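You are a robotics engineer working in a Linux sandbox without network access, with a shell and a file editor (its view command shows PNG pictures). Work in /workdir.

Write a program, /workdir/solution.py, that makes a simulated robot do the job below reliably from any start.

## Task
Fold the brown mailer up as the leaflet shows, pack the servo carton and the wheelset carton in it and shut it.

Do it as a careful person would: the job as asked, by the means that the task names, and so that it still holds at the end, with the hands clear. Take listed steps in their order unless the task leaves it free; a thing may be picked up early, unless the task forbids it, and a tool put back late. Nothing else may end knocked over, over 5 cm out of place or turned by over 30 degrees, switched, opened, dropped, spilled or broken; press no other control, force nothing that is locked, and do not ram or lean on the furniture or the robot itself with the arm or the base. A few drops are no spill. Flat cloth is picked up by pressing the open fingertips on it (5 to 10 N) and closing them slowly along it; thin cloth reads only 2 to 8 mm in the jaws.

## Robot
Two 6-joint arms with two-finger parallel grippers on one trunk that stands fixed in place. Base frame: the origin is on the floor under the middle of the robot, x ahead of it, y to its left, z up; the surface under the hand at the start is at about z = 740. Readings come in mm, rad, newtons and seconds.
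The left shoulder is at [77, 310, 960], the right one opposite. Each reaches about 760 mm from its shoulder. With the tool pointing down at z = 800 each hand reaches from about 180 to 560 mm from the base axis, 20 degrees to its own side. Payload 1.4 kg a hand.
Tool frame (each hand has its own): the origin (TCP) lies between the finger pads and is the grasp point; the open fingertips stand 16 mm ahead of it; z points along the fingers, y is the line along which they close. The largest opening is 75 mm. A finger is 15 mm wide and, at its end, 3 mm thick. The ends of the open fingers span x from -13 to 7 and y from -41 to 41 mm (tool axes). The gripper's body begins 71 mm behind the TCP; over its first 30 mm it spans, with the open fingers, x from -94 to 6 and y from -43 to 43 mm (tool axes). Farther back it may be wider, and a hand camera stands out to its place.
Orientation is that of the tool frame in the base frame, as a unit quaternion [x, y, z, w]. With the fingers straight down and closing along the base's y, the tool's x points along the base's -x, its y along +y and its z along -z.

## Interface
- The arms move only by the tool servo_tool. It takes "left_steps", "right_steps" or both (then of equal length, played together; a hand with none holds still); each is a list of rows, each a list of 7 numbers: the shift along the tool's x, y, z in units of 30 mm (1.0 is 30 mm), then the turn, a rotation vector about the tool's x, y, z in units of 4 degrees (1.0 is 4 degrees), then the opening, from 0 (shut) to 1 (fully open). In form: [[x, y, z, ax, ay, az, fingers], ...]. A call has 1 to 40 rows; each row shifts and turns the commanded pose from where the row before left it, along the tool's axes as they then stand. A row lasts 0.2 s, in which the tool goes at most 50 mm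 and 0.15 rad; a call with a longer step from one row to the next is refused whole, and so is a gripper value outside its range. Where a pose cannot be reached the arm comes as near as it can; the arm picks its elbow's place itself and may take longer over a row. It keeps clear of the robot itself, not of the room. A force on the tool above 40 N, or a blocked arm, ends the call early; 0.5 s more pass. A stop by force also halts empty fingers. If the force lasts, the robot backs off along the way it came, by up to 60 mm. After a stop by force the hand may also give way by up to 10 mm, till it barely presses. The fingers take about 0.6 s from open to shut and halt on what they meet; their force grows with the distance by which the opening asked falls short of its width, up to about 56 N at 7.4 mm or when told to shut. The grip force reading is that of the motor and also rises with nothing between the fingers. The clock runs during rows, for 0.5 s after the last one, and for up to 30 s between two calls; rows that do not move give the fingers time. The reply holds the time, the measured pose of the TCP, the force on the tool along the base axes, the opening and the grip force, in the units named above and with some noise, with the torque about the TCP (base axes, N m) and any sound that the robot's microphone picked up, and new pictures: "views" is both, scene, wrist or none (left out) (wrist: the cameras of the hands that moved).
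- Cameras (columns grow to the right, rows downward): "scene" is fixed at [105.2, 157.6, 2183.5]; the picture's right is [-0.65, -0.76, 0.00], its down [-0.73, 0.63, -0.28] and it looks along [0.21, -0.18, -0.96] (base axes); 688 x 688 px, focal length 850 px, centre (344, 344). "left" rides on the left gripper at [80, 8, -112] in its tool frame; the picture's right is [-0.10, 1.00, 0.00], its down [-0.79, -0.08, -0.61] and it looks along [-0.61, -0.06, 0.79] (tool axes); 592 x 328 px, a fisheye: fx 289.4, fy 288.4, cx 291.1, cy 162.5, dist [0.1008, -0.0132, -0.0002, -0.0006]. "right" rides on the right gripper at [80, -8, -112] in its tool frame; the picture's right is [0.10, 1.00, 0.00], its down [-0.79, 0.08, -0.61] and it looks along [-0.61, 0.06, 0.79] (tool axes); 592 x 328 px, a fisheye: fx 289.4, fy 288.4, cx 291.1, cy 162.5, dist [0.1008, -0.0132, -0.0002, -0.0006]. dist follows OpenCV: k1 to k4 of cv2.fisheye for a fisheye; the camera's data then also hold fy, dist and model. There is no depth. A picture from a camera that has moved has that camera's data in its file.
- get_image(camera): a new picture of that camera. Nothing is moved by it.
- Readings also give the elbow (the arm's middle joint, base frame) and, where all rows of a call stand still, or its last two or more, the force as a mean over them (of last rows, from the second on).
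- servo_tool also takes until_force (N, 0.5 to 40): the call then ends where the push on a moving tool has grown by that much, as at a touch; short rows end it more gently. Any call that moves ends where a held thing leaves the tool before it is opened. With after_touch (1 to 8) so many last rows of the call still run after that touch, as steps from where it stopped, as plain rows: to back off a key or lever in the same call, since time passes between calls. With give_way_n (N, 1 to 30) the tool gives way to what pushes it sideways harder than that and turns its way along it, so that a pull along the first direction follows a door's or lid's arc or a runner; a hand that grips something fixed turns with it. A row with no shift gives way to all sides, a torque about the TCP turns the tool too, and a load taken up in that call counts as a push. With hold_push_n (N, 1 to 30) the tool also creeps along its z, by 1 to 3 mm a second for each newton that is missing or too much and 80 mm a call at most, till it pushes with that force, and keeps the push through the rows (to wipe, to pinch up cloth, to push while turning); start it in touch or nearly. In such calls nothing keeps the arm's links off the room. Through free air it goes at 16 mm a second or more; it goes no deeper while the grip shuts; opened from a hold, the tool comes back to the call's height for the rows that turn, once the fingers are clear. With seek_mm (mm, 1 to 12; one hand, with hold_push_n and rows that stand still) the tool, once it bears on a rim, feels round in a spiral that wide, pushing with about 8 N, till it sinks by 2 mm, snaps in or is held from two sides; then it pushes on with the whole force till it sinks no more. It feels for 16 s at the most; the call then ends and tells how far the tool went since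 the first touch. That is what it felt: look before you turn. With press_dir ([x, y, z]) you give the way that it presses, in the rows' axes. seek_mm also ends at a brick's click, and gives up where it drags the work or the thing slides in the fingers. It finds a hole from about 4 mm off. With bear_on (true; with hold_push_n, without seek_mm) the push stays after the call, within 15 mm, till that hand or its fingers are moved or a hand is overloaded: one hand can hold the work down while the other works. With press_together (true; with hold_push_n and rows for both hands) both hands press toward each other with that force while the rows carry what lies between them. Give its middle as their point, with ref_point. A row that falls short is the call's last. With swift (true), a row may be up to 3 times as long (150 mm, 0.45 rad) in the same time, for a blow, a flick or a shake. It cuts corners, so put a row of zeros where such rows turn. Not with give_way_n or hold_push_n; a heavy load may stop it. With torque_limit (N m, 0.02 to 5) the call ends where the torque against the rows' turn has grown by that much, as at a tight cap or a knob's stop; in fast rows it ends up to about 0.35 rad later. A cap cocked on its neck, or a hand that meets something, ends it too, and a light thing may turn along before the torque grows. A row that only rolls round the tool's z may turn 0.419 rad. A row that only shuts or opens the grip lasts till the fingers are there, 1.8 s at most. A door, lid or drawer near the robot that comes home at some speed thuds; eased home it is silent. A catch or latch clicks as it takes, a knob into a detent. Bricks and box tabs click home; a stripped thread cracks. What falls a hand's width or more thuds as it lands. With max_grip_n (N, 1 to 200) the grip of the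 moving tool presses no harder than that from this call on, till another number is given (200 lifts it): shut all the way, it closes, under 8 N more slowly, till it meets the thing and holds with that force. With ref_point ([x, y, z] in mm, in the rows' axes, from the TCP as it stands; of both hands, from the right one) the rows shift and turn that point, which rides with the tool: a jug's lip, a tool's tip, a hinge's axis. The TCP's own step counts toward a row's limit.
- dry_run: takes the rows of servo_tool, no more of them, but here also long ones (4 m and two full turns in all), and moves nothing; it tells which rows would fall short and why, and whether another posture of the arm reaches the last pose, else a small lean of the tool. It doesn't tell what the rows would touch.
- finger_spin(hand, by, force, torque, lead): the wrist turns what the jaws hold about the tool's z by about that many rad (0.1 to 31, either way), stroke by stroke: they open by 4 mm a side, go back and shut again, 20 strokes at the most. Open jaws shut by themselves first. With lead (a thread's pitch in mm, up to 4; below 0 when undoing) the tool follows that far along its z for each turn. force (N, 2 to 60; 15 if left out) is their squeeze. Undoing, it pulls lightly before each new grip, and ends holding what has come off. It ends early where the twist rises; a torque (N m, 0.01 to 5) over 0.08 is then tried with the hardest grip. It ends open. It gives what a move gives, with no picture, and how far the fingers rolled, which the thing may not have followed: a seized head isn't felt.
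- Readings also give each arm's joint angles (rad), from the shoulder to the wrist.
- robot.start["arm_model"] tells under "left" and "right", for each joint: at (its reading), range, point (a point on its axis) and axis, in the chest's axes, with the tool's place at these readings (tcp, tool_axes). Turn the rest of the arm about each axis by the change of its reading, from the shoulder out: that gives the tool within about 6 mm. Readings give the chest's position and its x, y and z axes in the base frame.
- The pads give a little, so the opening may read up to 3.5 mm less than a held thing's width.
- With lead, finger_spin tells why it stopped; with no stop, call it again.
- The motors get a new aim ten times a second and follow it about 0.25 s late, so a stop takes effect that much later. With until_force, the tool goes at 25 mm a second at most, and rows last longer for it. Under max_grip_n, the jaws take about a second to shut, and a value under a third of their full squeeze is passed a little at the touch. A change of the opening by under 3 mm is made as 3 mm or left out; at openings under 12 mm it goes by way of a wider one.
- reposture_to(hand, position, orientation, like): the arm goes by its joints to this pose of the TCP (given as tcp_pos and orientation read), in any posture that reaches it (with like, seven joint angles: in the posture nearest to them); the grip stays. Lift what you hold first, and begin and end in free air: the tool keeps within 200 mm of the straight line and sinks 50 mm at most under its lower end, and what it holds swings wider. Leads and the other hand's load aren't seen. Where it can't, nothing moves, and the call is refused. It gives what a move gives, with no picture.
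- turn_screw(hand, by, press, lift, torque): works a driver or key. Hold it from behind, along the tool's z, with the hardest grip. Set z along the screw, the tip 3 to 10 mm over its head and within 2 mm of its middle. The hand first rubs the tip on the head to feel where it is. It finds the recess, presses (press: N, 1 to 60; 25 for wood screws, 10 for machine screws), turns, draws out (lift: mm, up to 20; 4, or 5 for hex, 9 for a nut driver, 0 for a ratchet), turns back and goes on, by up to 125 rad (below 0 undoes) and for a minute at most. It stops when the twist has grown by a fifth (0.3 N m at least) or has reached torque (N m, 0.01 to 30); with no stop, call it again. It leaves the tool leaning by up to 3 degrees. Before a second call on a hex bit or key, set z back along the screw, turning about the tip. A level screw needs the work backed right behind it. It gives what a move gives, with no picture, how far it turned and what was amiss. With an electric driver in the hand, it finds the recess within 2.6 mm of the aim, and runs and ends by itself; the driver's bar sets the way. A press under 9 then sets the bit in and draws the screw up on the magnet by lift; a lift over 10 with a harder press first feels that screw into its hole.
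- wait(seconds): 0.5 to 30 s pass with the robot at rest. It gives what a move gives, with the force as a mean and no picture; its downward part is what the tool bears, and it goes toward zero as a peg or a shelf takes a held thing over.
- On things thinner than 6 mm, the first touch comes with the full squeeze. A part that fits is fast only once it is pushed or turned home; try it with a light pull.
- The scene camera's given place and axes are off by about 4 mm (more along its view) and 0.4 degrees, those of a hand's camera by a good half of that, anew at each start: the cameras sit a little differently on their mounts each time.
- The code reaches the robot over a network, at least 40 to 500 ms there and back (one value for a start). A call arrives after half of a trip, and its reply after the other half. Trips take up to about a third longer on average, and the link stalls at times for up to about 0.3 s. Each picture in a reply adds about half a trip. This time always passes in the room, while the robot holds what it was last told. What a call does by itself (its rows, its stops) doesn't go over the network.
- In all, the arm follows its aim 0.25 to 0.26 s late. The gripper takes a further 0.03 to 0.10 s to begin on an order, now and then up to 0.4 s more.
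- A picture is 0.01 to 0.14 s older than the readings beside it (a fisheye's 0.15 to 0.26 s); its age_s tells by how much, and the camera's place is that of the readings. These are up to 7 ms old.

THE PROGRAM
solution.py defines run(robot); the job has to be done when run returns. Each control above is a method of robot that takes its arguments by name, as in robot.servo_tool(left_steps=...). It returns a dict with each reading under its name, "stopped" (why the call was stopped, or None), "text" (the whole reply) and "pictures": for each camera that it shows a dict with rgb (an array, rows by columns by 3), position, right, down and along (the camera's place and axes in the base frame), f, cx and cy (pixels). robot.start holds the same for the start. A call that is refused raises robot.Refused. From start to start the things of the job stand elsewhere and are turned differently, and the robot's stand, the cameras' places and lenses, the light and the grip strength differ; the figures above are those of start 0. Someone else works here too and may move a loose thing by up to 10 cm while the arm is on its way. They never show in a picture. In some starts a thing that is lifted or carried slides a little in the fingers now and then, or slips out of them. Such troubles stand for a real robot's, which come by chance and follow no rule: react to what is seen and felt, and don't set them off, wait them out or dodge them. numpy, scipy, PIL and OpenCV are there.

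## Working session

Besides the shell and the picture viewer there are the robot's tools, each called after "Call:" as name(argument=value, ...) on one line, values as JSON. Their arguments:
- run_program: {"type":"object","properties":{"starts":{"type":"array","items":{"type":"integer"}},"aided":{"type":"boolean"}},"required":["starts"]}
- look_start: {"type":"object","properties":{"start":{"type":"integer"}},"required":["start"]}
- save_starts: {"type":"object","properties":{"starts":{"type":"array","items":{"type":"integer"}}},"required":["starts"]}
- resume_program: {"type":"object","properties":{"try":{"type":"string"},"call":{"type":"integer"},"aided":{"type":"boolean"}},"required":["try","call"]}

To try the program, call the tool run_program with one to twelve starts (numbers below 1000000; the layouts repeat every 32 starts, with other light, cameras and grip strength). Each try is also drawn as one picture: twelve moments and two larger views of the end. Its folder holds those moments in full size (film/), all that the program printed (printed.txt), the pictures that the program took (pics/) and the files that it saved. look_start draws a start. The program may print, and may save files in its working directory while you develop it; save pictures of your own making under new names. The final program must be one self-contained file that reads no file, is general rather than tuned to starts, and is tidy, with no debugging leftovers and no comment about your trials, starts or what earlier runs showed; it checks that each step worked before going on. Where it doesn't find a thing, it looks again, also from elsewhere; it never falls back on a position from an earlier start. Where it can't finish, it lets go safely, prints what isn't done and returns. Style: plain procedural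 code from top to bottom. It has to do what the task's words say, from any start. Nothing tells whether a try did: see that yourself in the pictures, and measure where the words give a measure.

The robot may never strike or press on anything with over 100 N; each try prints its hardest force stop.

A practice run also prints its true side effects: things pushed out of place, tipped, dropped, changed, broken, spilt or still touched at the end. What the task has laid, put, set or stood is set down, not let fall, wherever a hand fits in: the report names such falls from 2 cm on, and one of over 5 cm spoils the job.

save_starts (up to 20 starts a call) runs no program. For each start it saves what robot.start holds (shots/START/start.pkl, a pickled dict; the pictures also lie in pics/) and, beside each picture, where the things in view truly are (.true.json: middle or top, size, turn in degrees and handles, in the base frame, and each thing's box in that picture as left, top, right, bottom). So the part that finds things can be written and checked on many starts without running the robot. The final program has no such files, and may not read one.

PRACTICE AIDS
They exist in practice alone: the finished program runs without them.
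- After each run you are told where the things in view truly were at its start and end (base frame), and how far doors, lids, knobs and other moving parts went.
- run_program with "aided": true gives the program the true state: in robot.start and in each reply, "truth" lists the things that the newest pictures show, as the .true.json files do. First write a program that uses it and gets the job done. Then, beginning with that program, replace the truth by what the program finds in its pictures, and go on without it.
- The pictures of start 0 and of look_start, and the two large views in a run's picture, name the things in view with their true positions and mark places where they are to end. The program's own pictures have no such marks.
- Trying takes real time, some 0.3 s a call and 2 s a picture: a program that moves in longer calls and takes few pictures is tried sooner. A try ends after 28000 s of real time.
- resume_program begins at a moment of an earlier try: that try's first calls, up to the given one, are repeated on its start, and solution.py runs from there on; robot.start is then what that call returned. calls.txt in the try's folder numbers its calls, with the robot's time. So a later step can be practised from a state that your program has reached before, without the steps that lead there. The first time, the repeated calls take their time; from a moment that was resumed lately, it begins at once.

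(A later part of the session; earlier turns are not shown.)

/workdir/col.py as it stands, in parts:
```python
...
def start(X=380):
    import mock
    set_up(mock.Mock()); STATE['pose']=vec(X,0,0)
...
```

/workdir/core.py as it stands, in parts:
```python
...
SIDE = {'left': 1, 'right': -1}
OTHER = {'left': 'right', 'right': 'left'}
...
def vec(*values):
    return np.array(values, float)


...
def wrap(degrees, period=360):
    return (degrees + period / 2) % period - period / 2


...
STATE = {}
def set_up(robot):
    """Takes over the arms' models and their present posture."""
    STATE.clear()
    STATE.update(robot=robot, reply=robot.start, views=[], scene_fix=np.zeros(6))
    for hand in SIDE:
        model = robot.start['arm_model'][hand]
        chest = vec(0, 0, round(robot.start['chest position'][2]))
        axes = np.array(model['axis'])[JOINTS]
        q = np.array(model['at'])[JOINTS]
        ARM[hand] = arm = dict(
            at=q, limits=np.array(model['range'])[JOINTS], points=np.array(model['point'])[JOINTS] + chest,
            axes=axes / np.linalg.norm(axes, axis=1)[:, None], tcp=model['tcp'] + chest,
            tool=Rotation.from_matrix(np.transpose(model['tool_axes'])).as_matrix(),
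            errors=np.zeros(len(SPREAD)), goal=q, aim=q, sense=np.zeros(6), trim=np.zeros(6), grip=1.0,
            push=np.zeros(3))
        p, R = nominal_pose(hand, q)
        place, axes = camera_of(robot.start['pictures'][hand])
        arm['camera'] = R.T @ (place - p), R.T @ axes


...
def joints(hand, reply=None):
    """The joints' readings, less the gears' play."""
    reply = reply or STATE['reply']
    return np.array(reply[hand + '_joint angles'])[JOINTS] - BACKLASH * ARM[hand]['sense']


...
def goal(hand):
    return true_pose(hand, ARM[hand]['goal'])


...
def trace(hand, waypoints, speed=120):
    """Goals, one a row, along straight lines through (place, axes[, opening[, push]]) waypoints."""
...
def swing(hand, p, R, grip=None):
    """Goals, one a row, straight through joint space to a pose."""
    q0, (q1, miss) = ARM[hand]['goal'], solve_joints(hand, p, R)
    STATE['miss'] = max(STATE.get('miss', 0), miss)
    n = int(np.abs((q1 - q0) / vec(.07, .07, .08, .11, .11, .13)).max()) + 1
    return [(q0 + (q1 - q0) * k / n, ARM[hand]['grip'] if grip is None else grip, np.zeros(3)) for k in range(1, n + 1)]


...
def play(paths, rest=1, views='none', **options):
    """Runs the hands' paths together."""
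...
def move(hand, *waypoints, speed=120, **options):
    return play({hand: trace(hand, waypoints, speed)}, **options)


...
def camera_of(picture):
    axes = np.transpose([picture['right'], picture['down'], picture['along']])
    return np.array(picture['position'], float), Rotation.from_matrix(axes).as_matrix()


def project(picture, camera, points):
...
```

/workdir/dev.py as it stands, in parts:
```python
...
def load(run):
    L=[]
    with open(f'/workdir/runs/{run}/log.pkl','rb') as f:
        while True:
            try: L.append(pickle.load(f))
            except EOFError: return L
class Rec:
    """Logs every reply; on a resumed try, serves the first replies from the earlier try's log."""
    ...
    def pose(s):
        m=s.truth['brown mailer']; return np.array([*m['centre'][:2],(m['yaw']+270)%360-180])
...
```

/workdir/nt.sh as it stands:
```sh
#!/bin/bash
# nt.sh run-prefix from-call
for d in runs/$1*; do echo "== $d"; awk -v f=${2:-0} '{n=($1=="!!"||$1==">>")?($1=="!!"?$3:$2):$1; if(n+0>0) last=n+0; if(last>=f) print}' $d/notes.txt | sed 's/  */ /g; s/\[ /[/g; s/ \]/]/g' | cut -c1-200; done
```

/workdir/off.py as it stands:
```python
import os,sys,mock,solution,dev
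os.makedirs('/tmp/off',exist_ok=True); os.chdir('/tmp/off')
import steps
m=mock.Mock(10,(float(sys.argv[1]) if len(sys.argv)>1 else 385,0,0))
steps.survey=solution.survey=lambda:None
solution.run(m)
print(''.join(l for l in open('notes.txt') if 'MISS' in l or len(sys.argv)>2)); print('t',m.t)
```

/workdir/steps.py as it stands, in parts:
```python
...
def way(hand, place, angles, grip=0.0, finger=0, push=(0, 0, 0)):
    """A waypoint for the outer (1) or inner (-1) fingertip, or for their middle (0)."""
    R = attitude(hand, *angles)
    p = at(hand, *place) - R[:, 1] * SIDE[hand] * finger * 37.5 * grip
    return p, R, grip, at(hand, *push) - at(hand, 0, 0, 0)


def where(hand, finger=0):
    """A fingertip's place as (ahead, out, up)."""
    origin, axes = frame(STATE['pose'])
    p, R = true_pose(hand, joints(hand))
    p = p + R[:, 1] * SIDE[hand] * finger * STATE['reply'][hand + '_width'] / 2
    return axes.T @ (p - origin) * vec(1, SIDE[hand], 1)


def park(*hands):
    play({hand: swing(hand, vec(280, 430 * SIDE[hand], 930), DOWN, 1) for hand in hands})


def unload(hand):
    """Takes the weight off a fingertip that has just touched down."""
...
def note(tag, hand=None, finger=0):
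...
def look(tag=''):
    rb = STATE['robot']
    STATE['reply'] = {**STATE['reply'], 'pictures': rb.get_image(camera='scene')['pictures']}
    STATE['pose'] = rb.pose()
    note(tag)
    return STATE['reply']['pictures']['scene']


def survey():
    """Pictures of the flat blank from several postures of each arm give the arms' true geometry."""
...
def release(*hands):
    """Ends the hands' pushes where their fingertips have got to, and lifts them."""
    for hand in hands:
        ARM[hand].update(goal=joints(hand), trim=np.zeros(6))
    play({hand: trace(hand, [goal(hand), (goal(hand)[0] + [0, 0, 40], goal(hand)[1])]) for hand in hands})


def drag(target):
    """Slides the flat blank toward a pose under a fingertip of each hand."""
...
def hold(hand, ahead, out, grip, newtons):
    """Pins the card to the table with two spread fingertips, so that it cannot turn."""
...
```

Call:
run_program(starts=[10,15], aided=true)

```text
start 10: the program ran to its end; ended at 164 s after 62 calls; force stops 0; side effects: swap box left inner is still touched; picture: runs/015_start10/film.png
truly, at the start (base frame, mm): brown mailer middle [396.0, -86.0, 741.0], turned -64.0 degrees; servo carton middle [446.0, 223.0, 750.0], turned -5.0 degrees; brown mailer inside top [399.0, -84.0, 743.0], turned -64.0 degrees; wheelset carton middle [441.0, -359.0, 749.0], turned 142.0 degrees; brown mailer left wall top middle [327.0, 55.0, 741.0], turned to 0.0 degrees (shut 90.0, open 0.0); brown mailer left inner wall middle [311.0, 87.0, 741.0], turned to 0.0 degrees (shut 90.0, open 0.0); brown mailer left front ear middle [271.0, -25.0, 741.0], turned to -0.0 degrees (shut 90.0, open 0.0); brown mailer left outer wall middle [342.0, 23.0, 741.0], turned to -0.0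 degrees (shut 90.0, open 0.0); brown mailer right front ear middle [367.0, -221.0, 741.0], turned to -0.0 degrees (shut 90.0, open 0.0); brown mailer left back ear middle [424.0, 49.0, 741.0], turned to 0.0 degrees (shut 90.0, open 0.0); brown mailer front wall middle [318.0, -124.0, 741.0], turned to 0.0 degrees (shut 90.0, open 0.0); brown mailer right outer wall middle [449.0, -195.0, 741.0], turned to -0.0 degrees (shut 90.0, open 0.0); brown mailer right wall top middle [464.0, -227.0, 741.0], turned to 0.0 degrees (shut 90.0, open 0.0); brown mailer right inner wall middle [480.0, -258.0, 741.0], turned to 0.0 degrees (shut 90.0, open 0.0); brown mailer back wall middle [473.0, -48.0, 741.0], turned to -0.0 degrees (shut 90.0, open 0.0); brown mailer left lid wing middle [505.0, 80.0, 741.0], turned to 0.0 degrees (shut 90.0, open 0.0)
truly, at the end (base frame, mm): brown mailer middle [404.0, -32.0, 742.0], turned -86.0 degrees; servo carton middle [446.0, 223.0, 750.0], turned -5.0 degrees; brown mailer inside top [408.0, -32.0, 743.0], turned -86.0 degrees; wheelset carton middle [441.0, -359.0, 749.0], turned 142.0 degrees; brown mailer left inner wall middle [391.0, 159.0, 741.0], turned to 0.2 degrees (shut 90.0, open 0.0); brown mailer left wall top middle [394.0, 124.0, 741.0], turned to -0.2 degrees (shut 90.0, open 0.0); brown mailer right back ear middle [497.0, -135.0, 742.0], turned to 0.0 degrees (shut 90.0, open 0.0); brown mailer left outer wall middle [396.0, 88.0, 741.0], turned to -0.0 degrees (shut 90.0, open 0.0); brown mailer right lid wing middle [582.0, -121.0, 742.0], turned to 0.0 degrees (shut 90.0, open 0.0); brown mailer back wall middle [491.0, -26.0, 742.0], turned to -0.0 degrees (shut 90.0, open 0.0); brown mailer right outer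 wall middle [413.0, -153.0, 742.0], turned to 0.0 degrees (shut 90.0, open 0.0); brown mailer left back ear middle [482.0, 82.0, 742.0], turned to 0.0 degrees (shut 90.0, open 0.0); brown mailer left front ear middle [312.0, 70.0, 742.0], turned to 0.0 degrees (shut 90.0, open 0.0); brown mailer right wall top middle [415.0, -189.0, 742.0], turned to 0.0 degrees (shut 90.0, open 0.0); brown mailer lid middle [575.0, -21.0, 742.0], turned to 0.0 degrees (shut 90.0, open 0.0); brown mailer right inner wall middle [417.0, -224.0, 742.0], turned to -0.0 degrees (shut 90.0, open 0.0)
truly, parts that move: brown mailer left wall top turns from 90 (shut) to 0 (open) degrees: 0 at the start, -0.2 to 0 on the way, -0.2 at the end; brown mailer left inner wall turns from 90 (shut) to 0 (open) degrees: 0 at the start, 0 to 0.2 on the way, 0.2 at the end; brown mailer left front ear turns from 90 (shut) to 0 (open) degrees: -0 at the start, -0 to -0 on the way, 0 at the end; brown mailer left outer wall turns from 90 (shut) to 0 (open) degrees: -0 at the start, -0 to -0 on the way, -0 at the end; brown mailer right front ear turns from 90 (shut) to 0 (open) degrees: -0 at the start, -0 to -0 on the way, 0 at the end; brown mailer left back ear turns from 90 (shut) to 0 (open) degrees: 0 at the start, 0 to 0 on the way, 0 at the end; brown mailer front wall turns from 90 (shut) to 0 (open) degrees: 0 at the start, 0 to 0 on the way, 0 at the end; brown mailer right outer wall turns from 90 (shut) to 0 (open) degrees: -0 at the start, -0 to -0 on the way, 0 at the end

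start 15: the program ran to its end; ended at 147 s after 57 calls; force stops 0; side effects: swap box left inner is still touched; picture: runs/015_start15/film.png
truly, at the start (base frame, mm): brown mailer middle [466.0, -48.0, 741.0], turned -102.0 degrees; servo carton middle [497.0, 254.0, 750.0], turned 159.0 degrees; brown mailer inside top [470.0, -49.0, 743.0], turned -102.0 degrees; wheelset carton middle [537.0, -374.0, 749.0], turned 172.0 degrees; brown mailer left front ear middle [407.0, 76.0, 741.0], turned to -0.0 degrees (shut 90.0, open 0.0); brown mailer front wall middle [382.0, -30.0, 741.0], turned to 0.0 degrees (shut 90.0, open 0.0); brown mailer left outer wall middle [492.0, 70.0, 741.0], turned to -0.0 degrees (shut 90.0, open 0.0); brown mailer left wall top middle [500.0, 105.0, 741.0], turned to 0.0 degrees (shut 90.0, open 0.0); brown mailer left inner wall middle [508.0, 139.0, 741.0], turned to 0.0 degrees (shut 90.0, open 0.0); brown mailer right front ear middle [360.0, -136.0, 741.0], turned to -0.0 degrees (shut 90.0, open 0.0); brown mailer left back ear middle [573.0, 40.0, 741.0], turned to 0.0 degrees (shut 90.0, open 0.0); brown mailer back wall middle [551.0, -67.0, 741.0], turned to -0.0 degrees (shut 90.0, open 0.0); brown mailer right outer wall middle [440.0, -167.0, 741.0], turned to -0.0 degrees (shut 90.0, open 0.0); brown mailer right inner wall middle [425.0, -236.0, 741.0], turned to 0.0 degrees (shut 90.0, open 0.0); brown mailer right wall top middle [433.0, -202.0, 741.0], turned to 0.0 degrees (shut 90.0, open 0.0); brown mailer right back ear middle [526.0, -173.0, 741.0], turned to 0.0 degrees (shut 90.0, open 0.0)
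truly, at the end (base frame, mm): brown mailer middle [468.0, -28.0, 742.0], turned -96.0 degrees; servo carton middle [497.0, 254.0, 750.0], turned 159.0 degrees; brown mailer inside top [472.0, -28.0, 743.0], turned -96.0 degrees; wheelset carton middle [537.0, -374.0, 749.0], turned 172.0 degrees; brown mailer left inner wall middle [488.0, 163.0, 741.0], turned to 0.1 degrees (shut 90.0, open 0.0); brown mailer left wall top middle [484.0, 128.0, 741.0], turned to -0.1 degrees (shut 90.0, open 0.0); brown mailer right back ear middle [541.0, -145.0, 742.0], turned to 0.0 degrees (shut 90.0, open 0.0); brown mailer left outer wall middle [480.0, 92.0, 741.0], turned to -0.0 degrees (shut 90.0, open 0.0); brown mailer right lid wing middle [627.0, -147.0, 742.0], turned to 0.0 degrees (shut 90.0, open 0.0); brown mailer right outer wall middle [455.0, -148.0, 742.0], turned to -0.0 degrees (shut 90.0, open 0.0); brown mailer back wall middle [554.0, -37.0, 742.0], turned to -0.0 degrees (shut 90.0, open 0.0); brown mailer left back ear middle [564.0, 71.0, 742.0], turned to 0.0 degrees (shut 90.0, open 0.0); brown mailer right wall top middle [451.0, -184.0, 742.0], turned to 0.0 degrees (shut 90.0, open 0.0); brown mailer left front ear middle [395.0, 89.0, 742.0], turned to 0.0 degrees (shut 90.0, open 0.0); brown mailer right inner wall middle [447.0, -219.0, 742.0], turned to 0.0 degrees (shut 90.0, open 0.0); brown mailer lid middle [638.0, -46.0, 742.0], turned to 0.0 degrees (shut 90.0, open 0.0)
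truly, parts that move: brown mailer left front ear turns from 90 (shut) to 0 (open) degrees: -0 at the start, -0 to -0 on the way, 0 at the end; brown mailer front wall turns from 90 (shut) to 0 (open) degrees: 0 at the start, 0 to 0.3 on the way, 0.2 at the end; brown mailer left outer wall turns from 90 (shut) to 0 (open) degrees: -0 at the start, -0 to -0 on the way, -0 at the end; brown mailer left wall top turns from 90 (shut) to 0 (open) degrees: 0 at the start, -0.1 to 0 on the way, -0.1 at the end; brown mailer left inner wall turns from 90 (shut) to 0 (open) degrees: 0 at the start, 0 to 0.1 on the way, 0.1 at the end; brown mailer right front ear turns from 90 (shut) to 0 (open) degrees: -0 at the start, -0 to -0 on the way, 0 at the end; brown mailer left back ear turns from 90 (shut) to 0 (open) degrees: 0 at the start, 0 to 0 on the way, 0 at the end; brown mailer back wall turns from 90 (shut) to 0 (open) degrees: -0 at the start, -0 to -0 on the way, -0 at the end
```

```bash
cd /workdir && ./nt.sh 015 14 | awk '!/^(4[5-9]|[5-9][0-9]) /' | head -70
```

```text
== runs/015_start10
18 77 down l [6.4 88. 2.1] F [-0.1 -0.2 12.]
18 77 down r [-33.9 78.6 3.1] F [-1.6 1.1 9.5]
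short [-2.7 -0.1 0.] [0.8 -1. -0.]
21 81 dragged [403. -42. 10.] 
24 85 down l [-6.4 87.5 2.3] F [0. 0.1 7.8]
24 85 down r [-23.2 85. 3.2] F [-1.9 -0.3 10.8]
short [-0.9 -0.1 0.] [-2.6 -0.2 -0.]
27 89 dragged [403. -32. 4.] 
31 96 touch r [10.6 45.1 5.2] F [-1.1 0.5 4.]
32 98 hold r [9.7 45.8 1.7] F [-0.8 2.6 17.7]
33 98 held [404. -32. 4.] 
35 101 land l [-132.9 53.3 -5.4] F [-0.1 -0.5 3.1]
37 104 edge l [-130.2 53.5 -6.8] F [-12.1 5. 6.5]
38 108 peeled l [-63.2 57.3 44.6] F [-3.8 3.7 -0.1] [404. -32. 4.] 
40 112 pinched 14.9 l [-54.3 52. 42.7] F [3.7 -3.1 -1.2] [404. -32. 4.] 
== runs/015_start15
18 74 down l [-24.1 81. 0.7] F [-1.2 -0.1 6.1]
18 74 down r [-3.7 86.4 4.2] F [-0.4 1.6 8.9]
short [4.5 -1.2 0.] [-4.6 -1.9 -0.]
short [4.4 -0.8 0.] [-3.4 -2. 0.]
23 79 dragged [466. -29. -5.] 
27 86 touch r [14.1 45.4 5.4] F [0.1 0.4 2.3]
28 87 hold r [12.7 47. 2.3] F [-1.6 1.3 17.2]
29 87 held [466. -29. -5.] 
31 90 land l [-132.6 54.2 0.2] F [0.1 1.1 8.6]
33 92 edge l [-119.1 53.3 0.7] F [-8.8 2.1 4.7]
34 97 peeled l [-63.6 57.7 52.2] F [-7.1 2.4 1.1] [468. -28. -6.] FW=0.3
36 101 pinched 14.8 l [-55.5 54.4 39.5] F [6.2 -1.9 -1.1] [468. -28. -6.] FW=0.3
41 106 carried [468. -28. -6.] FW=0.3
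43 112 rolled r [158. 167.7 45.7] F [2.6 0.7 0.4] [468. -28. -6.] FW=0.3 MISS 19.4
44 115 under r [161.1 111.4 11.3] F [-0.9 1.4 2.1] [468. -28. -6.] FW=0.3 MISS 18.7
```

```bash
cd /workdir && cat > tab2.py <<'E'
import pickle,cv2,numpy as np,core
from core import *
T=[]
for k in range(32):
    st=pickle.load(open(f'shots/{k}/start.pkl','rb')); p=st['pictures']['scene']; cam=camera_of(p)
    X,Y=np.meshgrid(np.arange(100,800,4.),np.arange(520,-520,-4.),indexing='ij'); X=X[::-1]
    uv=project(p,cam,np.stack([X,Y,X*0+740],-1)).astype('f4')
    im=cv2.remap(p['rgb'][...,::-1],uv[...,0],uv[...,1],cv2.INTER_LINEAR)
    for x in (200,300,400): cv2.line(im,(0,int((796-x)/4)),(25,int((796-x)/4)),(0,0,255),1); cv2.line(im,(125,int((796-x)/4)),(135,int((796-x)/4)),(0,0,255),1)
    cv2.putText(im,str(k),(2,14),0,.5,(0,0,255),2); T.append(im)
T+=[T[0]*0]*4
cv2.imwrite('v/a.png',np.vstack([np.hstack(T[i:i+6]) for i in range(0,36,6)]))
E
python3 tab2.py
```

```text
(no output)
```

View /workdir/v/a.png

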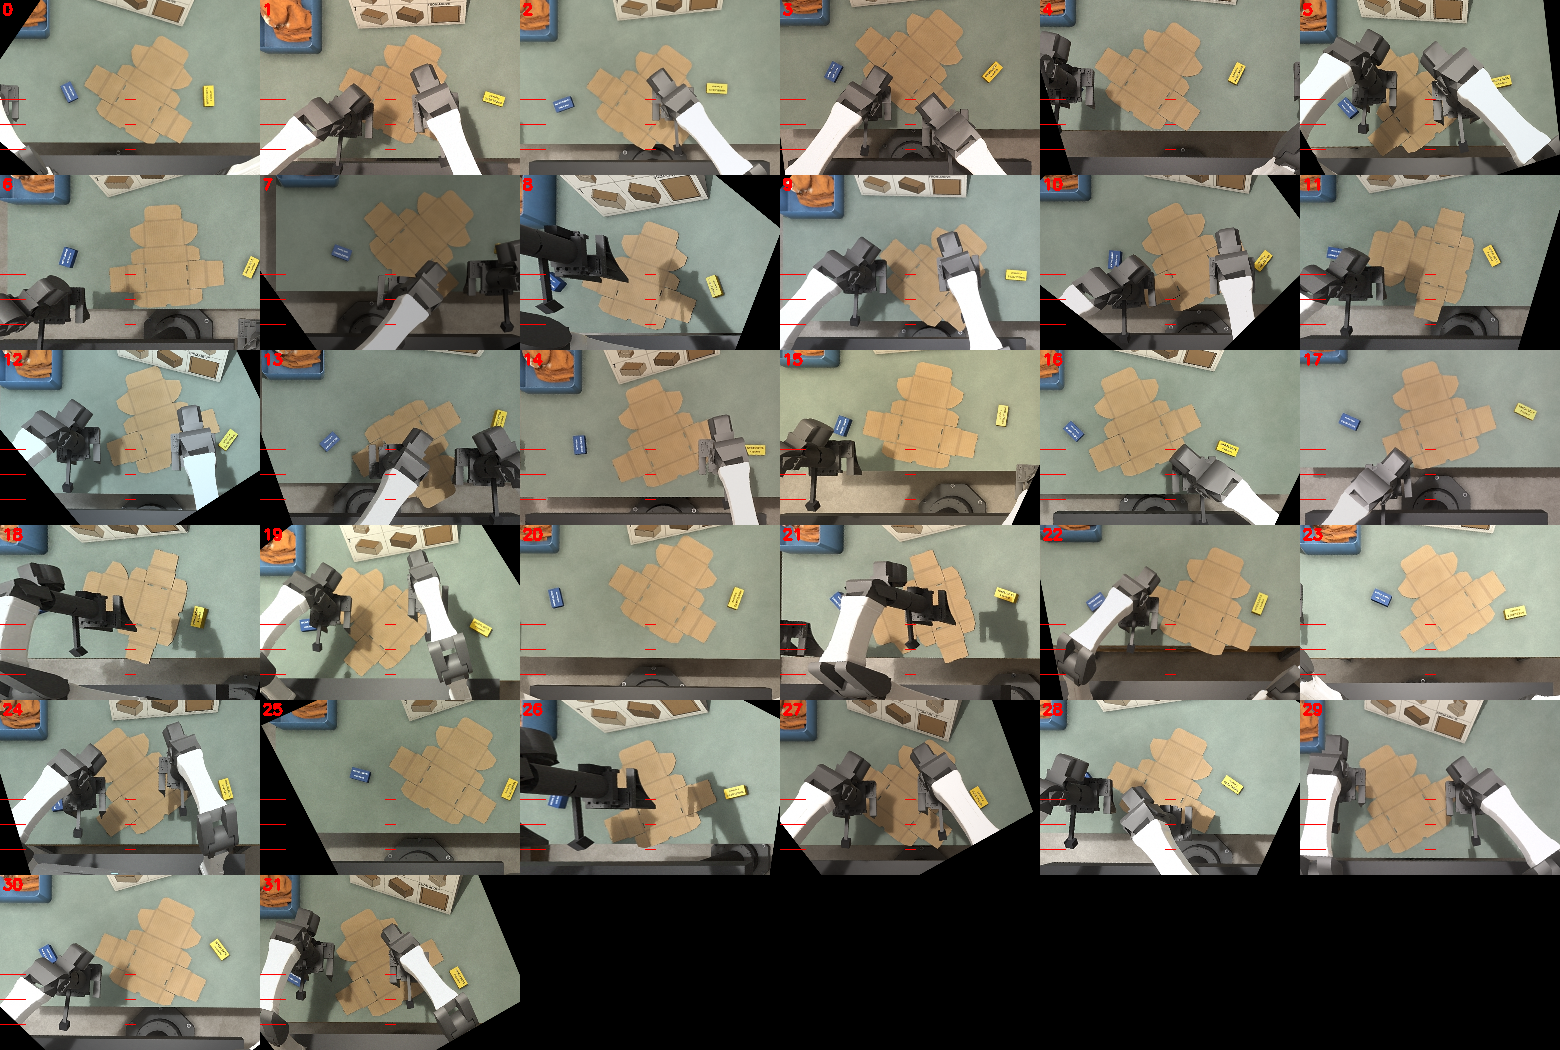

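```bash
cd /workdir && cat > solution.py <<'E'
import sys; sys.path.insert(0,'/workdir')
from steps import *
from dev import Rec
def begin(robot):
    set_up(robot); park('left','right'); look('start'); survey()
    target=vec(max(400,min(STATE['pose'][0],470)),-30,0)
    for k in range(4):
        off=target-STATE['pose']; off[2]=wrap(off[2])
        if np.abs(off[:2]).max()<15 and abs(off[2])<6: break
        drag(target); look('dragged')
    play({h:trace(h,[(goal(h)[0]+[0,60*SIDE[h],50],goal(h)[1])]) for h in SIDE})
def run(robot):
    robot=Rec(robot,'015_start15',29) if hasattr(robot,'dry_run') else robot
    begin(robot)
    hand='left'
    other, angles, out, length = OTHER[hand], (-10, 28, 90), 52, 65.2
    play({other: swing(other, *way(other, (15, 45, 70), (0, 35, 90), .9)[:3]),
          hand: swing(hand, *way(hand, (-128, out, 70), angles, 1, -1)[:3])}, rest=0)
    hold(other, 15, 45, .9, 14)
    look('held')
    for tilt,lean,pre,speed in ((10,28,5,25),(10,28,9,25),(25,28,5,25),(10,10,5,25),(25,10,5,25),(10,28,5,10),(10,28,5,60),(45,10,5,25),(3,10,5,25),(10,10,9,25),(10,10,2.5,25),(10,0,5,25)):
        angles=(-tilt,lean,90); out=30 if lean>20 else 60
        move(hand, way(hand, (-130, out, 22), angles, 1, -1))
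        move(hand, way(hand, (-129, out, -3), angles, 1, -1), speed=30)
        a=where(hand,-1)
        unload(hand)
        low = where(hand, -1)[2]
        move(hand, way(hand, (-116, out, low), angles, 1, -1, (pre-1, 0, -1)), speed=40)
        b=where(hand,-1)
        points = []
        for t in np.radians(np.arange(3, 16, 3)):
            radial, across = vec(-np.cos(t), 0, np.sin(t)), vec(np.sin(t), 0, np.cos(t))
            points.append(way(hand, vec(-54, out, low) + (length - 3) * radial, angles, 1, -1, across * (.5 + 1.5 * t) - pre * radial))
        move(hand, *points, speed=speed, views='wrist')
        note(f'{tilt,lean,pre,speed} {a} {b}',hand,-1)
        STATE['pose']=robot.pose() if hasattr(robot,'fresh') else STATE['pose']
        move(hand, way(hand, (-135, out, 22), angles, 1, -1))
E
python3 off.py 466
```

```text
t 168.19999999999993
```

Call:
resume_program(try="015_start15", call=29, aided=true)

```text
start 15: the program ran to its end; ended at 194 s after 72 calls; force stops 0; side effects: swap box is still touched; picture: runs/016_start15/film.png
truly, at the start (base frame, mm): brown mailer middle [466.0, -48.0, 741.0], turned -102.0 degrees; servo carton middle [497.0, 254.0, 750.0], turned 159.0 degrees; brown mailer inside top [470.0, -49.0, 743.0], turned -102.0 degrees; wheelset carton middle [537.0, -374.0, 749.0], turned 172.0 degrees; brown mailer left front ear middle [407.0, 76.0, 741.0], turned to -0.0 degrees (shut 90.0, open 0.0); brown mailer front wall middle [382.0, -30.0, 741.0], turned to 0.0 degrees (shut 90.0, open 0.0); brown mailer left outer wall middle [492.0, 70.0, 741.0], turned to -0.0 degrees (shut 90.0, open 0.0); brown mailer left wall top middle [500.0, 105.0, 741.0], turned to 0.0 degrees (shut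 90.0, open 0.0); brown mailer left inner wall middle [508.0, 139.0, 741.0], turned to 0.0 degrees (shut 90.0, open 0.0); brown mailer right front ear middle [360.0, -136.0, 741.0], turned to -0.0 degrees (shut 90.0, open 0.0); brown mailer left back ear middle [573.0, 40.0, 741.0], turned to 0.0 degrees (shut 90.0, open 0.0); brown mailer back wall middle [551.0, -67.0, 741.0], turned to -0.0 degrees (shut 90.0, open 0.0); brown mailer right outer wall middle [440.0, -167.0, 741.0], turned to -0.0 degrees (shut 90.0, open 0.0); brown mailer right inner wall middle [425.0, -236.0, 741.0], turned to 0.0 degrees (shut 90.0, open 0.0); brown mailer right wall top middle [433.0, -202.0, 741.0], turned to 0.0 degrees (shut 90.0, open 0.0); brown mailer right back ear middle [526.0, -173.0, 741.0], turned to 0.0 degrees (shut 90.0, open 0.0)
truly, at the end (base frame, mm): brown mailer middle [490.0, -36.0, 741.0], turned -108.0 degrees; servo carton middle [497.0, 254.0, 750.0], turned 159.0 degrees; brown mailer inside top [494.0, -37.0, 743.0], turned -108.0 degrees; wheelset carton middle [537.0, -374.0, 749.0], turned 172.0 degrees; brown mailer right outer wall middle [454.0, -151.0, 742.0], turned to 0.0 degrees (shut 90.0, open 0.0); brown mailer left front ear middle [442.0, 93.0, 742.0], turned to 0.0 degrees (shut 90.0, open 0.0); brown mailer back wall middle [573.0, -62.0, 741.0], turned to 0.0 degrees (shut 90.0, open 0.0); brown mailer front wall middle [408.0, -10.0, 742.0], turned to 1.0 degrees (shut 90.0, open 0.0); brown mailer right back ear middle [539.0, -165.0, 742.0], turned to 0.0 degrees (shut 90.0, open 0.0); brown mailer right wall top middle [443.0, -186.0, 742.0], turned to 0.0 degrees (shut 90.0, open 0.0); brown mailer right front ear middle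 [376.0, -114.0, 742.0], turned to 0.0 degrees (shut 90.0, open 0.0); brown mailer left outer wall middle [527.0, 79.0, 742.0], turned to 0.0 degrees (shut 90.0, open 0.0); brown mailer right inner wall middle [433.0, -219.0, 742.0], turned to -0.0 degrees (shut 90.0, open 0.0); brown mailer left wall top middle [538.0, 114.0, 742.0], turned to 0.0 degrees (shut 90.0, open 0.0); brown mailer right lid wing middle [623.0, -184.0, 742.0], turned to 0.0 degrees (shut 90.0, open 0.0); brown mailer lid middle [654.0, -88.0, 741.0], turned to -0.0 degrees (shut 90.0, open 0.0)
truly, parts that move: brown mailer left front ear turns from 90 (shut) to 0 (open) degrees: -0 at the start, -0 to -0 on the way, 0 at the end; brown mailer front wall turns from 90 (shut) to 0 (open) degrees: 0 at the start, 0 to 5.8 on the way, 1 at the end; brown mailer left outer wall turns from 90 (shut) to 0 (open) degrees: -0 at the start, -0 to 0.1 on the way, 0 at the end; brown mailer left wall top turns from 90 (shut) to 0 (open) degrees: 0 at the start, 0 to 0 on the way, 0 at the end; brown mailer left inner wall turns from 90 (shut) to 0 (open) degrees: 0 at the start, 0 to 0 on the way, -0 at the end; brown mailer right front ear turns from 90 (shut) to 0 (open) degrees: -0 at the start, -0 to -0 on the way, 0 at the end; brown mailer left back ear turns from 90 (shut) to 0 (open) degrees: 0 at the start, 0 to 0 on the way, 0 at the end; brown mailer back wall turns from 90 (shut) to 0 (open) degrees: -0 at the start, -0 to -0 on the way, 0 at the end
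```

```bash
cd /workdir && ./nt.sh 016 30
```

```text
== runs/016_start15
34 96 (10, 28, 5, 25) [-131.6 32.2 0.7] [-119.7 31.8 1.4] l [-83.3 27.4 27.5] F [0.3 -0.3 -0.7] [467. -28. -5.] 
40 104 (10, 28, 9, 25) [-133.2 32.6 0.5] [-112.4 36.9 1.1] l [-99.7 43.2 8.6] F [-6.6 1.1 -5.9] [480. -31. -11.] FW=5.8
46 113 (25, 28, 5, 25) [-132.3 32.4 0.8] [-99. 29.7 9.9] l [-81. 27.5 34.7] F [-2.2 0.4 -3.7] [481. -31. -11.] FW=0.4
52 122 (10, 10, 5, 25) [-132.4 62.5 -1.7] [-120. 62. -0.7] l [-118.5 63. 2.2] F [-5.6 0.7 -6.2] [481. -31. -11.] FW=2.0
58 130 (25, 10, 5, 25) [-133.1 61.6 -0.9] [-119.8 60.8 -0.1] l [-86.1 52.1 32.] F [-0.9 -0.1 -2.2] [481. -31. -11.] FW=0.6
64 140 (10, 28, 5, 10) [-134.5 31.5 0.3] [-120. 32.5 3.1] l [-75.6 26.3 28.7] F [-0.9 0.9 -2.7] [481. -31. -11.] FW=0.5
70 148 (10, 28, 5, 60) [-131.5 32.2 0.3] [-120. 31.7 1.9] l [-78.7 25.3 26.1] F [-1.2 0.4 -3.5] [481. -31. -11.] FW=0.4
76 158 (45, 10, 5, 25) [-134.8 64.9 0.1] [-120.1 63.8 2.] l [-94. 54.2 33.2] F [-2. -0.1 -3.6] [481. -31. -11.] 
82 167 (3, 10, 5, 25) [-123. 51. 30.3] [-86.2 54.8 36.3] l [-78.1 55.2 50.6] F [-1.6 -1. -3.1] [481. -31. -11.] 
88 176 (10, 10, 9, 25) [-132. 60.5 -1.3] [-105.6 63.8 0.5] l [-48.7 51.6 37.9] F [0.7 -0.3 -1.3] [490. -36. -17.] 
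94 184 (10, 10, 2.5, 25) [-131.3 62.4 -1.8] [-119.9 60.9 -1.4] l [-113.7 65.7 7.3] F [-2.3 1. -5.4] [490. -36. -18.] FW=1.0
100 192 (10, 0, 5, 25) [-137.7 64.3 35.4] [-136.2 71.6 45.9] l [-133. 74.2 49.] F [-12.7 4.5 -3.7] [490. -36. -18.] FW=1.0
```

```bash
cd /workdir && cat exp.py | head -70; for r in 007 008 009 010; do echo == $r; grep -v "stops so far" runs/${r}_start10/notes.txt | tail -n 14 | cut -c1-150 | sed 's/  */ /g'; done
```

```text
from core import *
from dev import say, Rec
def park(hand): return swing(hand, vec(280, 430*SIDE[hand], 930), DOWN, 1)
def look(tag=''):
    rb=STATE['robot']; r=rb.get_image(camera='scene'); say(rb.n,tag,'|',rb.pose(),rb.angles()); return r['pictures']['scene']
def W(pose,p): o,A=frame(pose); return o+A@p
def rep(h,tag=''):
    rb=STATE['robot']; o,A=frame(STATE['pose'])
    say(rb.n,tag,h,'tip',A.T@(tip(h)-o),'err',A.T@(tip(h)-goal(h)[0]),'F',A.T@STATE['reply'][h+'_contact_force'],'miss',STATE.pop('miss',0))
def prepare(robot,target):
    set_up(robot)
    play({h:park(h) for h in SIDE})
    look('start'); pose=STATE['pose']=robot.pose()
    h='right' if pose[1]<0 else 'left'
    c=vec(0,20,0); t=wrap(target[2]-pose[2])
    R=rz(-30*SIDE[h]-t/2)@DOWN
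    play({h:swing(h,W(pose,c)+[0,0,80],R)})
    move(h,(W(pose,c)+[0,0,-22],R),speed=60); rep(h,'press')
    move(h,(W(target,c)+[0,0,-22],rz(t)@R),speed=60); rep(h,'drag')
    move(h,(W(target,c)+[0,0,100],rz(t)@R)); play({h:park(h)})
    pic=look('dragged'); pose=robot.pose()
    add_view('scene',pic,pose,0)
    for h in SIDE:
        s=SIDE[h]
        for yaw,head,tilt,d in ((-40,0,0,260),(-130,-40,25,230),(-20,-130,35,220),(60,-40,30,230),(-70,30,35,240)):
            R=rz(head*s)@ry(-tilt)@rz((yaw-head)*s)@DOWN
            c=W(pose,vec(-20*s,20,0)); p=c+R@vec(-30,0,0)+[0,0,d-130]
            play({h:swing(h,p,R)},rest=2,views='wrist')
            say(robot.n,h,add_view(h,STATE['reply']['pictures'][h],pose,0),STATE.pop('miss'))
        play({h:park(h)})
    pose=STATE['pose']=calibrate([pose])[0]
    say('cal',pose,[round(float(v['misfit']),1) for v in STATE['views']])
    for h in SIDE: say(ARM[h]['errors']/np.where(SPREAD<1,.001,1))
    return pose

def unit(v): v=np.array(v,float); return v/np.linalg.norm(v)
def M(p): return W(STATE['pose'],np.array(p,float))
def MA(): return frame(STATE['pose'])[1]
def inM(p): o,A=frame(STATE['pose']); return A.T@(p-o)
def pad(h,side,r=None):
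    r=r or STATE['reply']; p,R=true_pose(h,joints(h,r)); return p+R@vec(0,side*r[h+'_width']/2,0)
def wforce(h):
    """force on the tip from the wrist joints' deflection (includes friction)"""
    q=np.array(STATE['reply'][h+'_joint angles'])[JOINTS]
    return (ARM[h]['aim']-q)*1000
def unload(h,share=.7):
    arm=ARM[h]; q=joints(h); p,R=true_pose(h,q); q2,_=solve_joints(h,p+[0,0,1],R,q)
    s=np.clip((q2-q)/.001,-1,1)*share
    arm.update(goal=q,sense=s,trim=np.zeros(6),push=np.zeros(3))
    return play({h:stay(h)},rest=0)
== 007
34 (-78, 39, 55) [ 53.3 -77.4 40.6] [-0.6 -1.6 -5.2] 0.0
35 (-105, 12, 55) [ 59.4 -110.3 7.9] [0.5 1.4 2.9] 0.0
37 10 s | [402. -41. -68.] 
38 (-56, 46, 40) [ 56.9 -57.6 44.1] [ 1. -4. 2.1] 0.0
39 (-105, 12, 55) [ 57.2 -109.1 7.7] [-0.3 1.7 4.3] 0.0
41 10 s | [402. -42. -68.] 
42 (-33, 41, 40) [ 55.2 -33.3 40.1] [ 0.4 -4.9 1.7] 0.0
43 (-105, 12, 55) [ 59. -110.2 7.3] [0.4 1.8 4.7] 0.0
45 10 s | [403. -42. -68.] 
46 (-16, 26, 40) [ 58.3 -20.5 22.7] [ 0.6 -4.4 1.8] 0.0
47 (-105, 12, 55) [ 60.2 -110.4 5.9] [1.2 1.6 4.2] 0.0
49 10 s | [403. -43. -68.] 
51 30 s | [404. -43. -68.] 
53 30 s | [404. -44. -69.] 
== 008
!! stopped 42 stopped in row 6 (right hand): the force on the tool passed its limit at 54 N (the readings are from after the stop); the commanded pose
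42 (-105, 12, 55, 1, (0, 0)) [ 68. -162.5 1.6] [-2.1 -4.3 7.2] FW=1 [399. -34. -67.] 0.0
44 10 s | [399. -34. -67.] FW=1
!! stopped 45 stopped in row 4 (right hand): the force on the tool passed its limit at 60 N (the readings are from after the stop); the commanded pose
45 (-56, 46, 40, 1, (0, 0)) [ 68.1 -162.8 2. ] [-1.1 -5.3 1.8] FW=1 [399. -34. -67.] 0.0
46 (-105, 12, 55, 1, (0, 0)) [ 59.7 -108.6 6.4] [0.3 1. 3.8] [398. -34. -67.] 0.0
48 10 s | [398. -34. -67.] 
49 (-33, 41, 40, 1, (0, 0)) [ 57.9 -32.5 37.1] [ 0.9 -4.6 1.6] [398. -34. -67.] 0.0
50 (-105, 12, 55, 1, (0, 0)) [ 60.5 -107.7 6.4] [0.8 1.5 3. ] [398. -34. -67.] 0.0
52 10 s | [398. -34. -67.] 
53 (-16, 26, 40, 1, (0, 0)) [ 58. -18.3 20.6] [ 0.3 -4.2 2.4] [398. -34. -67.] 0.0
54 (-105, 12, 55, 1, (0, 0)) [ 60.7 -107.4 6. ] [0.7 1.8 3.2] [398. -34. -67.] 0.0
56 10 s | [398. -34. -67.] 
58 30 s | [398. -34. -67.] 
== 009
39 push [222.4 -0.9 -1.1] F [5.8 3.6 1.4] d [ 26. -14.5 22.5 12.7 -64.8 26.8] RIW=0.8 RWT=0.7 [396. -34. -68.] 0.0
40 2 [220.2 0.6 1. ] F [ 1.7 -0.5 -3.2] d [ 14.4 -32.3 -6.9 32.5 -63. 13. ] RIW=0.8 ROW=0.4 RWT=0.7 [396. -34. -68.] 0.0
41 8.0 [220.5 0.1 17. ] F [ 4.5 0.5 -3.2] d [ 27. -20.7 -14.5 38.6 -53.8 27.7] RIW=3.3 ROW=4.6 RWT=3.7 [396. -34. -68.] 0.0
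42 16 [216.3 0.4 35.2] F [ 3.3 -0.4 -2. ] d [ 27.2 -19.5 -11.4 36.7 -47.9 32.7] RIW=7.7 ROW=8.4 RWT=8.3 [396. -34. -68.] 0.0
43 free [245.5 -3.5 30.2] F [-1.4 -5.7 0.4] d [ 2.6 21.5 -20.4 7.2 -0.8 -6.8] [396. -34. -68.] 0.0
45 10 s | [396. -34. -68.] 
47 land [229.9 -1.7 -1.1] F [0.5 0.2 7.1] d [ 4.5 35.9 14.6 -32. 6.5 5.8] [396. -34. -68.] 0.0
48 unload [230.5 -0.8 -0.5] F [ 0.2 1.4 -0.2] d [ 1.5 -13.6 -3.2 7.6 1. -1.5] [396. -34. -68.] 0
49 push [221.3 -1.4 -0.4] F [ 5.3 5.6 -0.5] d [ 26. -10.7 18.4 13. -59.8 26.8] [396. -34. -68.] 0.0
50 2 [221.4 0.1 2.3] F [ 4.2 -1.4 -4.5] d [ 23.1 -26.4 -7.3 36. -66.5 24.6] ROW=1.1 [396. -34. -68.] 0.0
51 14.0 [217.8 0.3 29.9] F [ 3.4 -0.7 -2.9] d [ 26.9 -25.3 -6.2 33.2 -58.1 27.4] RIW=6.0 ROW=6.8 RWT=6.5 [396. -34. -68.] 0.0
52 28 [204.1 -0.3 59.2] F [ 3.8 0.2 -2.5] d [ 26.4 -22.5 -7.8 33.2 -41.8 30.9] RIW=13.8 ROW=13.4 RWT=14.7 [396. -34. -68.] 0.0
53 free [245.4 -0.7 55.3] F [-2.9 -6.2 0.4] d [ 0.3 11.6 -7.5 4.3 -0.9 -6.1] RIW=0.4 ROW=0.7 [396. -34. -68.] 0.0
55 10 s | [396. -34. -68.] RIW=0.4 ROW=0.7
== 010
51 60 [117.6 -3.1 37.5] F [ 4.4 8.8 -2.9] d [ 10.4 -32.5 10.1 -8.6 -15.2 11. ] RWT=-0.4 [399. -38. -68.] 0.0
52 free [139.3 0.9 8.2] F [-4.8 -8.5 3.4] d [ -1. 24.7 -17.9 1.5 13.6 -8. ] RWT=-0.4 [399. -38. -68.] 0.0
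54 10 s | [399. -38. -68.] RWT=-0.4
55 90 [91.9 -3.5 47.6] F [ 3.8 8.2 -3.1] d [ 6.4 -31.8 17.3 -21.5 -19.6 10.8] RWT=-0.4 [399. -38. -68.] 0.0
56 free [138.6 0.8 9.1] F [-4.7 -8.1 2.9] d [ -3. 30.6 -24.7 13.9 11.6 -10.9] RWT=-0.4 [399. -38. -68.] 0.0
58 10 s | [399. -38. -68.] RWT=-0.4
59 110 [73. -3.8 45.7] F [ 3.8 7.4 -2.6] d [ 3.4 -28.2 9.3 -15.4 -15. 14.6] RWT=-0.4 [399. -38. -68.] 0.0
60 free [138.3 1.8 7.6] F [-5.6 -8.8 3.1] d [ -4. 21.7 -12.9 16.5 13.6 -10. ] RWT=-0.4 [399. -38. -68.] 0.0
62 10 s | [399. -38. -68.] RWT=-0.4
63 130 [58.6 -3.6 35.7] F [ 3.5 7.2 -2.7] d [ 5.4 -32.9 10.8 -11.2 -17.1 12. ] RWT=-0.4 [399. -38. -68.] 0.0
64 free [137.7 1.8 7.3] F [-5.3 -9.4 3. ] d [ -6. 12.7 3.2 4.4 11.6 -10.9] RWT=-0.4 [399. -38. -68.] 0.0
66 10 s | [399. -38. -68.] RWT=-0.4
68 30 s | [399. -38. -68.] RWT=-0.4
70 30 s | [399. -38. -68.] RWT=-0.4
```

```bash
cd /workdir && python3 - <<'E'
s=open('solution.py').read()
s=s[:s.index("    for tilt,lean,pre,speed in")]+'''    release(other); hold(other,10,75,.9,18); look('held')
    for tilt,lean,pre,down in ((10,28,5,1),(10,28,5,3),(10,20,5,3),(20,20,6,3)):
        angles=(-tilt,lean,90); out=70
        move(hand, way(hand, (-130, out, 22), angles, 1, -1))
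        move(hand, way(hand, (-129, out, -3), angles, 1, -1), speed=30)
        note(f'land {tilt,lean,pre,down}',hand,-1)
        unload(hand)
        low = where(hand, -1)[2]
        move(hand, way(hand, (-116, out, low), angles, 1, -1, (pre, 0, -down)), speed=40)
        note('edge',hand,-1)
        for t in np.radians([0,2,4,8,14]):
            radial, across = vec(-np.cos(t), 0, np.sin(t)), vec(np.sin(t), 0, np.cos(t))
            move(hand,way(hand, vec(-54, out, low) + (length - 3) * radial, angles, 1, -1, across * (1.5 * t) - pre * radial),speed=25,views='wrist')
            note(f'{np.degrees(t):.0f} {(ARM[hand]["aim"]-joints(hand))*1000} {ARM[hand]["sense"]}',hand,-1)
        STATE['pose']=robot.pose() if hasattr(robot,'fresh') else STATE['pose']
        move(hand, way(hand, (-135, out, 22), angles, 1, -1))
'''
open('solution.py','w').write(s)
E
python3 off.py 466
```

```text
t 111.20000000000007
```

Call:
resume_program(try="015_start15", call=29, aided=true)

```text
start 15: the program ran to its end; ended at 144 s after 45 calls; force stops 1, the hardest at 40 N; side effects: swap box is still touched; picture: runs/017_start15/film.png
truly, at the start (base frame, mm): brown mailer middle [466.0, -48.0, 741.0], turned -102.0 degrees; servo carton middle [497.0, 254.0, 750.0], turned 159.0 degrees; brown mailer inside top [470.0, -49.0, 743.0], turned -102.0 degrees; wheelset carton middle [537.0, -374.0, 749.0], turned 172.0 degrees; brown mailer left front ear middle [407.0, 76.0, 741.0], turned to -0.0 degrees (shut 90.0, open 0.0); brown mailer front wall middle [382.0, -30.0, 741.0], turned to 0.0 degrees (shut 90.0, open 0.0); brown mailer left outer wall middle [492.0, 70.0, 741.0], turned to -0.0 degrees (shut 90.0, open 0.0); brown mailer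 left wall top middle [500.0, 105.0, 741.0], turned to 0.0 degrees (shut 90.0, open 0.0); brown mailer left inner wall middle [508.0, 139.0, 741.0], turned to 0.0 degrees (shut 90.0, open 0.0); brown mailer right front ear middle [360.0, -136.0, 741.0], turned to -0.0 degrees (shut 90.0, open 0.0); brown mailer left back ear middle [573.0, 40.0, 741.0], turned to 0.0 degrees (shut 90.0, open 0.0); brown mailer back wall middle [551.0, -67.0, 741.0], turned to -0.0 degrees (shut 90.0, open 0.0); brown mailer right outer wall middle [440.0, -167.0, 741.0], turned to -0.0 degrees (shut 90.0, open 0.0); brown mailer right inner wall middle [425.0, -236.0, 741.0], turned to 0.0 degrees (shut 90.0, open 0.0); brown mailer right wall top middle [433.0, -202.0, 741.0], turned to 0.0 degrees (shut 90.0, open 0.0); brown mailer right back ear middle [526.0, -173.0, 741.0], turned to 0.0 degrees (shut 90.0, open 0.0)
truly, at the end (base frame, mm): brown mailer middle [477.0, -29.0, 742.0], turned -100.0 degrees; servo carton middle [497.0, 254.0, 750.0], turned 159.0 degrees; brown mailer inside top [481.0, -30.0, 743.0], turned -100.0 degrees; wheelset carton middle [537.0, -374.0, 749.0], turned 172.0 degrees; brown mailer right outer wall middle [457.0, -148.0, 742.0], turned to 0.5 degrees (shut 90.0, open 0.0); brown mailer left front ear middle [411.0, 93.0, 742.0], turned to -0.0 degrees (shut 90.0, open 0.0); brown mailer right wall top middle [451.0, -184.0, 742.0], turned to 0.0 degrees (shut 90.0, open 0.0); brown mailer right back ear middle [543.0, -150.0, 742.0], turned to 1.4 degrees (shut 90.0, open 0.0); brown mailer front wall middle [392.0, -15.0, 742.0], turned to 0.3 degrees (shut 90.0, open 0.0); brown mailer right front ear middle [375.0, -122.0, 742.0],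 turned to 1.3 degrees (shut 90.0, open 0.0); brown mailer right inner wall middle [445.0, -218.0, 742.0], turned to 0.0 degrees (shut 90.0, open 0.0); brown mailer back wall middle [563.0, -43.0, 741.0], turned to -0.0 degrees (shut 90.0, open 0.0); brown mailer left outer wall middle [497.0, 90.0, 742.0], turned to 0.0 degrees (shut 90.0, open 0.0); brown mailer left wall top middle [503.0, 126.0, 742.0], turned to -0.0 degrees (shut 90.0, open 0.0); brown mailer right lid wing middle [629.0, -157.0, 742.0], turned to 1.4 degrees (shut 90.0, open 0.0); brown mailer left inner wall middle [509.0, 160.0, 742.0], turned to -0.0 degrees (shut 90.0, open 0.0)
truly, parts that move: brown mailer left front ear turns from 90 (shut) to 0 (open) degrees: -0 at the start, -0 to -0 on the way, -0 at the end; brown mailer front wall turns from 90 (shut) to 0 (open) degrees: 0 at the start, 0 to 4.3 on the way, 0.3 at the end; brown mailer left outer wall turns from 90 (shut) to 0 (open) degrees: -0 at the start, -0 to 0.2 on the way, 0 at the end; brown mailer left wall top turns from 90 (shut) to 0 (open) degrees: 0 at the start, 0 to 0 on the way, -0 at the end; brown mailer left inner wall turns from 90 (shut) to 0 (open) degrees: 0 at the start, 0 to 0 on the way, -0 at the end; brown mailer right front ear turns from 90 (shut) to 0 (open) degrees: -0 at the start, -0 to 1.3 on the way, 1.3 at the end; brown mailer left back ear turns from 90 (shut) to 0 (open) degrees: 0 at the start, 0 to 0 on the way, 0 at the end; brown mailer back wall turns from 90 (shut) to 0 (open) degrees: -0 at the start, -0 to 0.2 on the way, -0 at the end
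```

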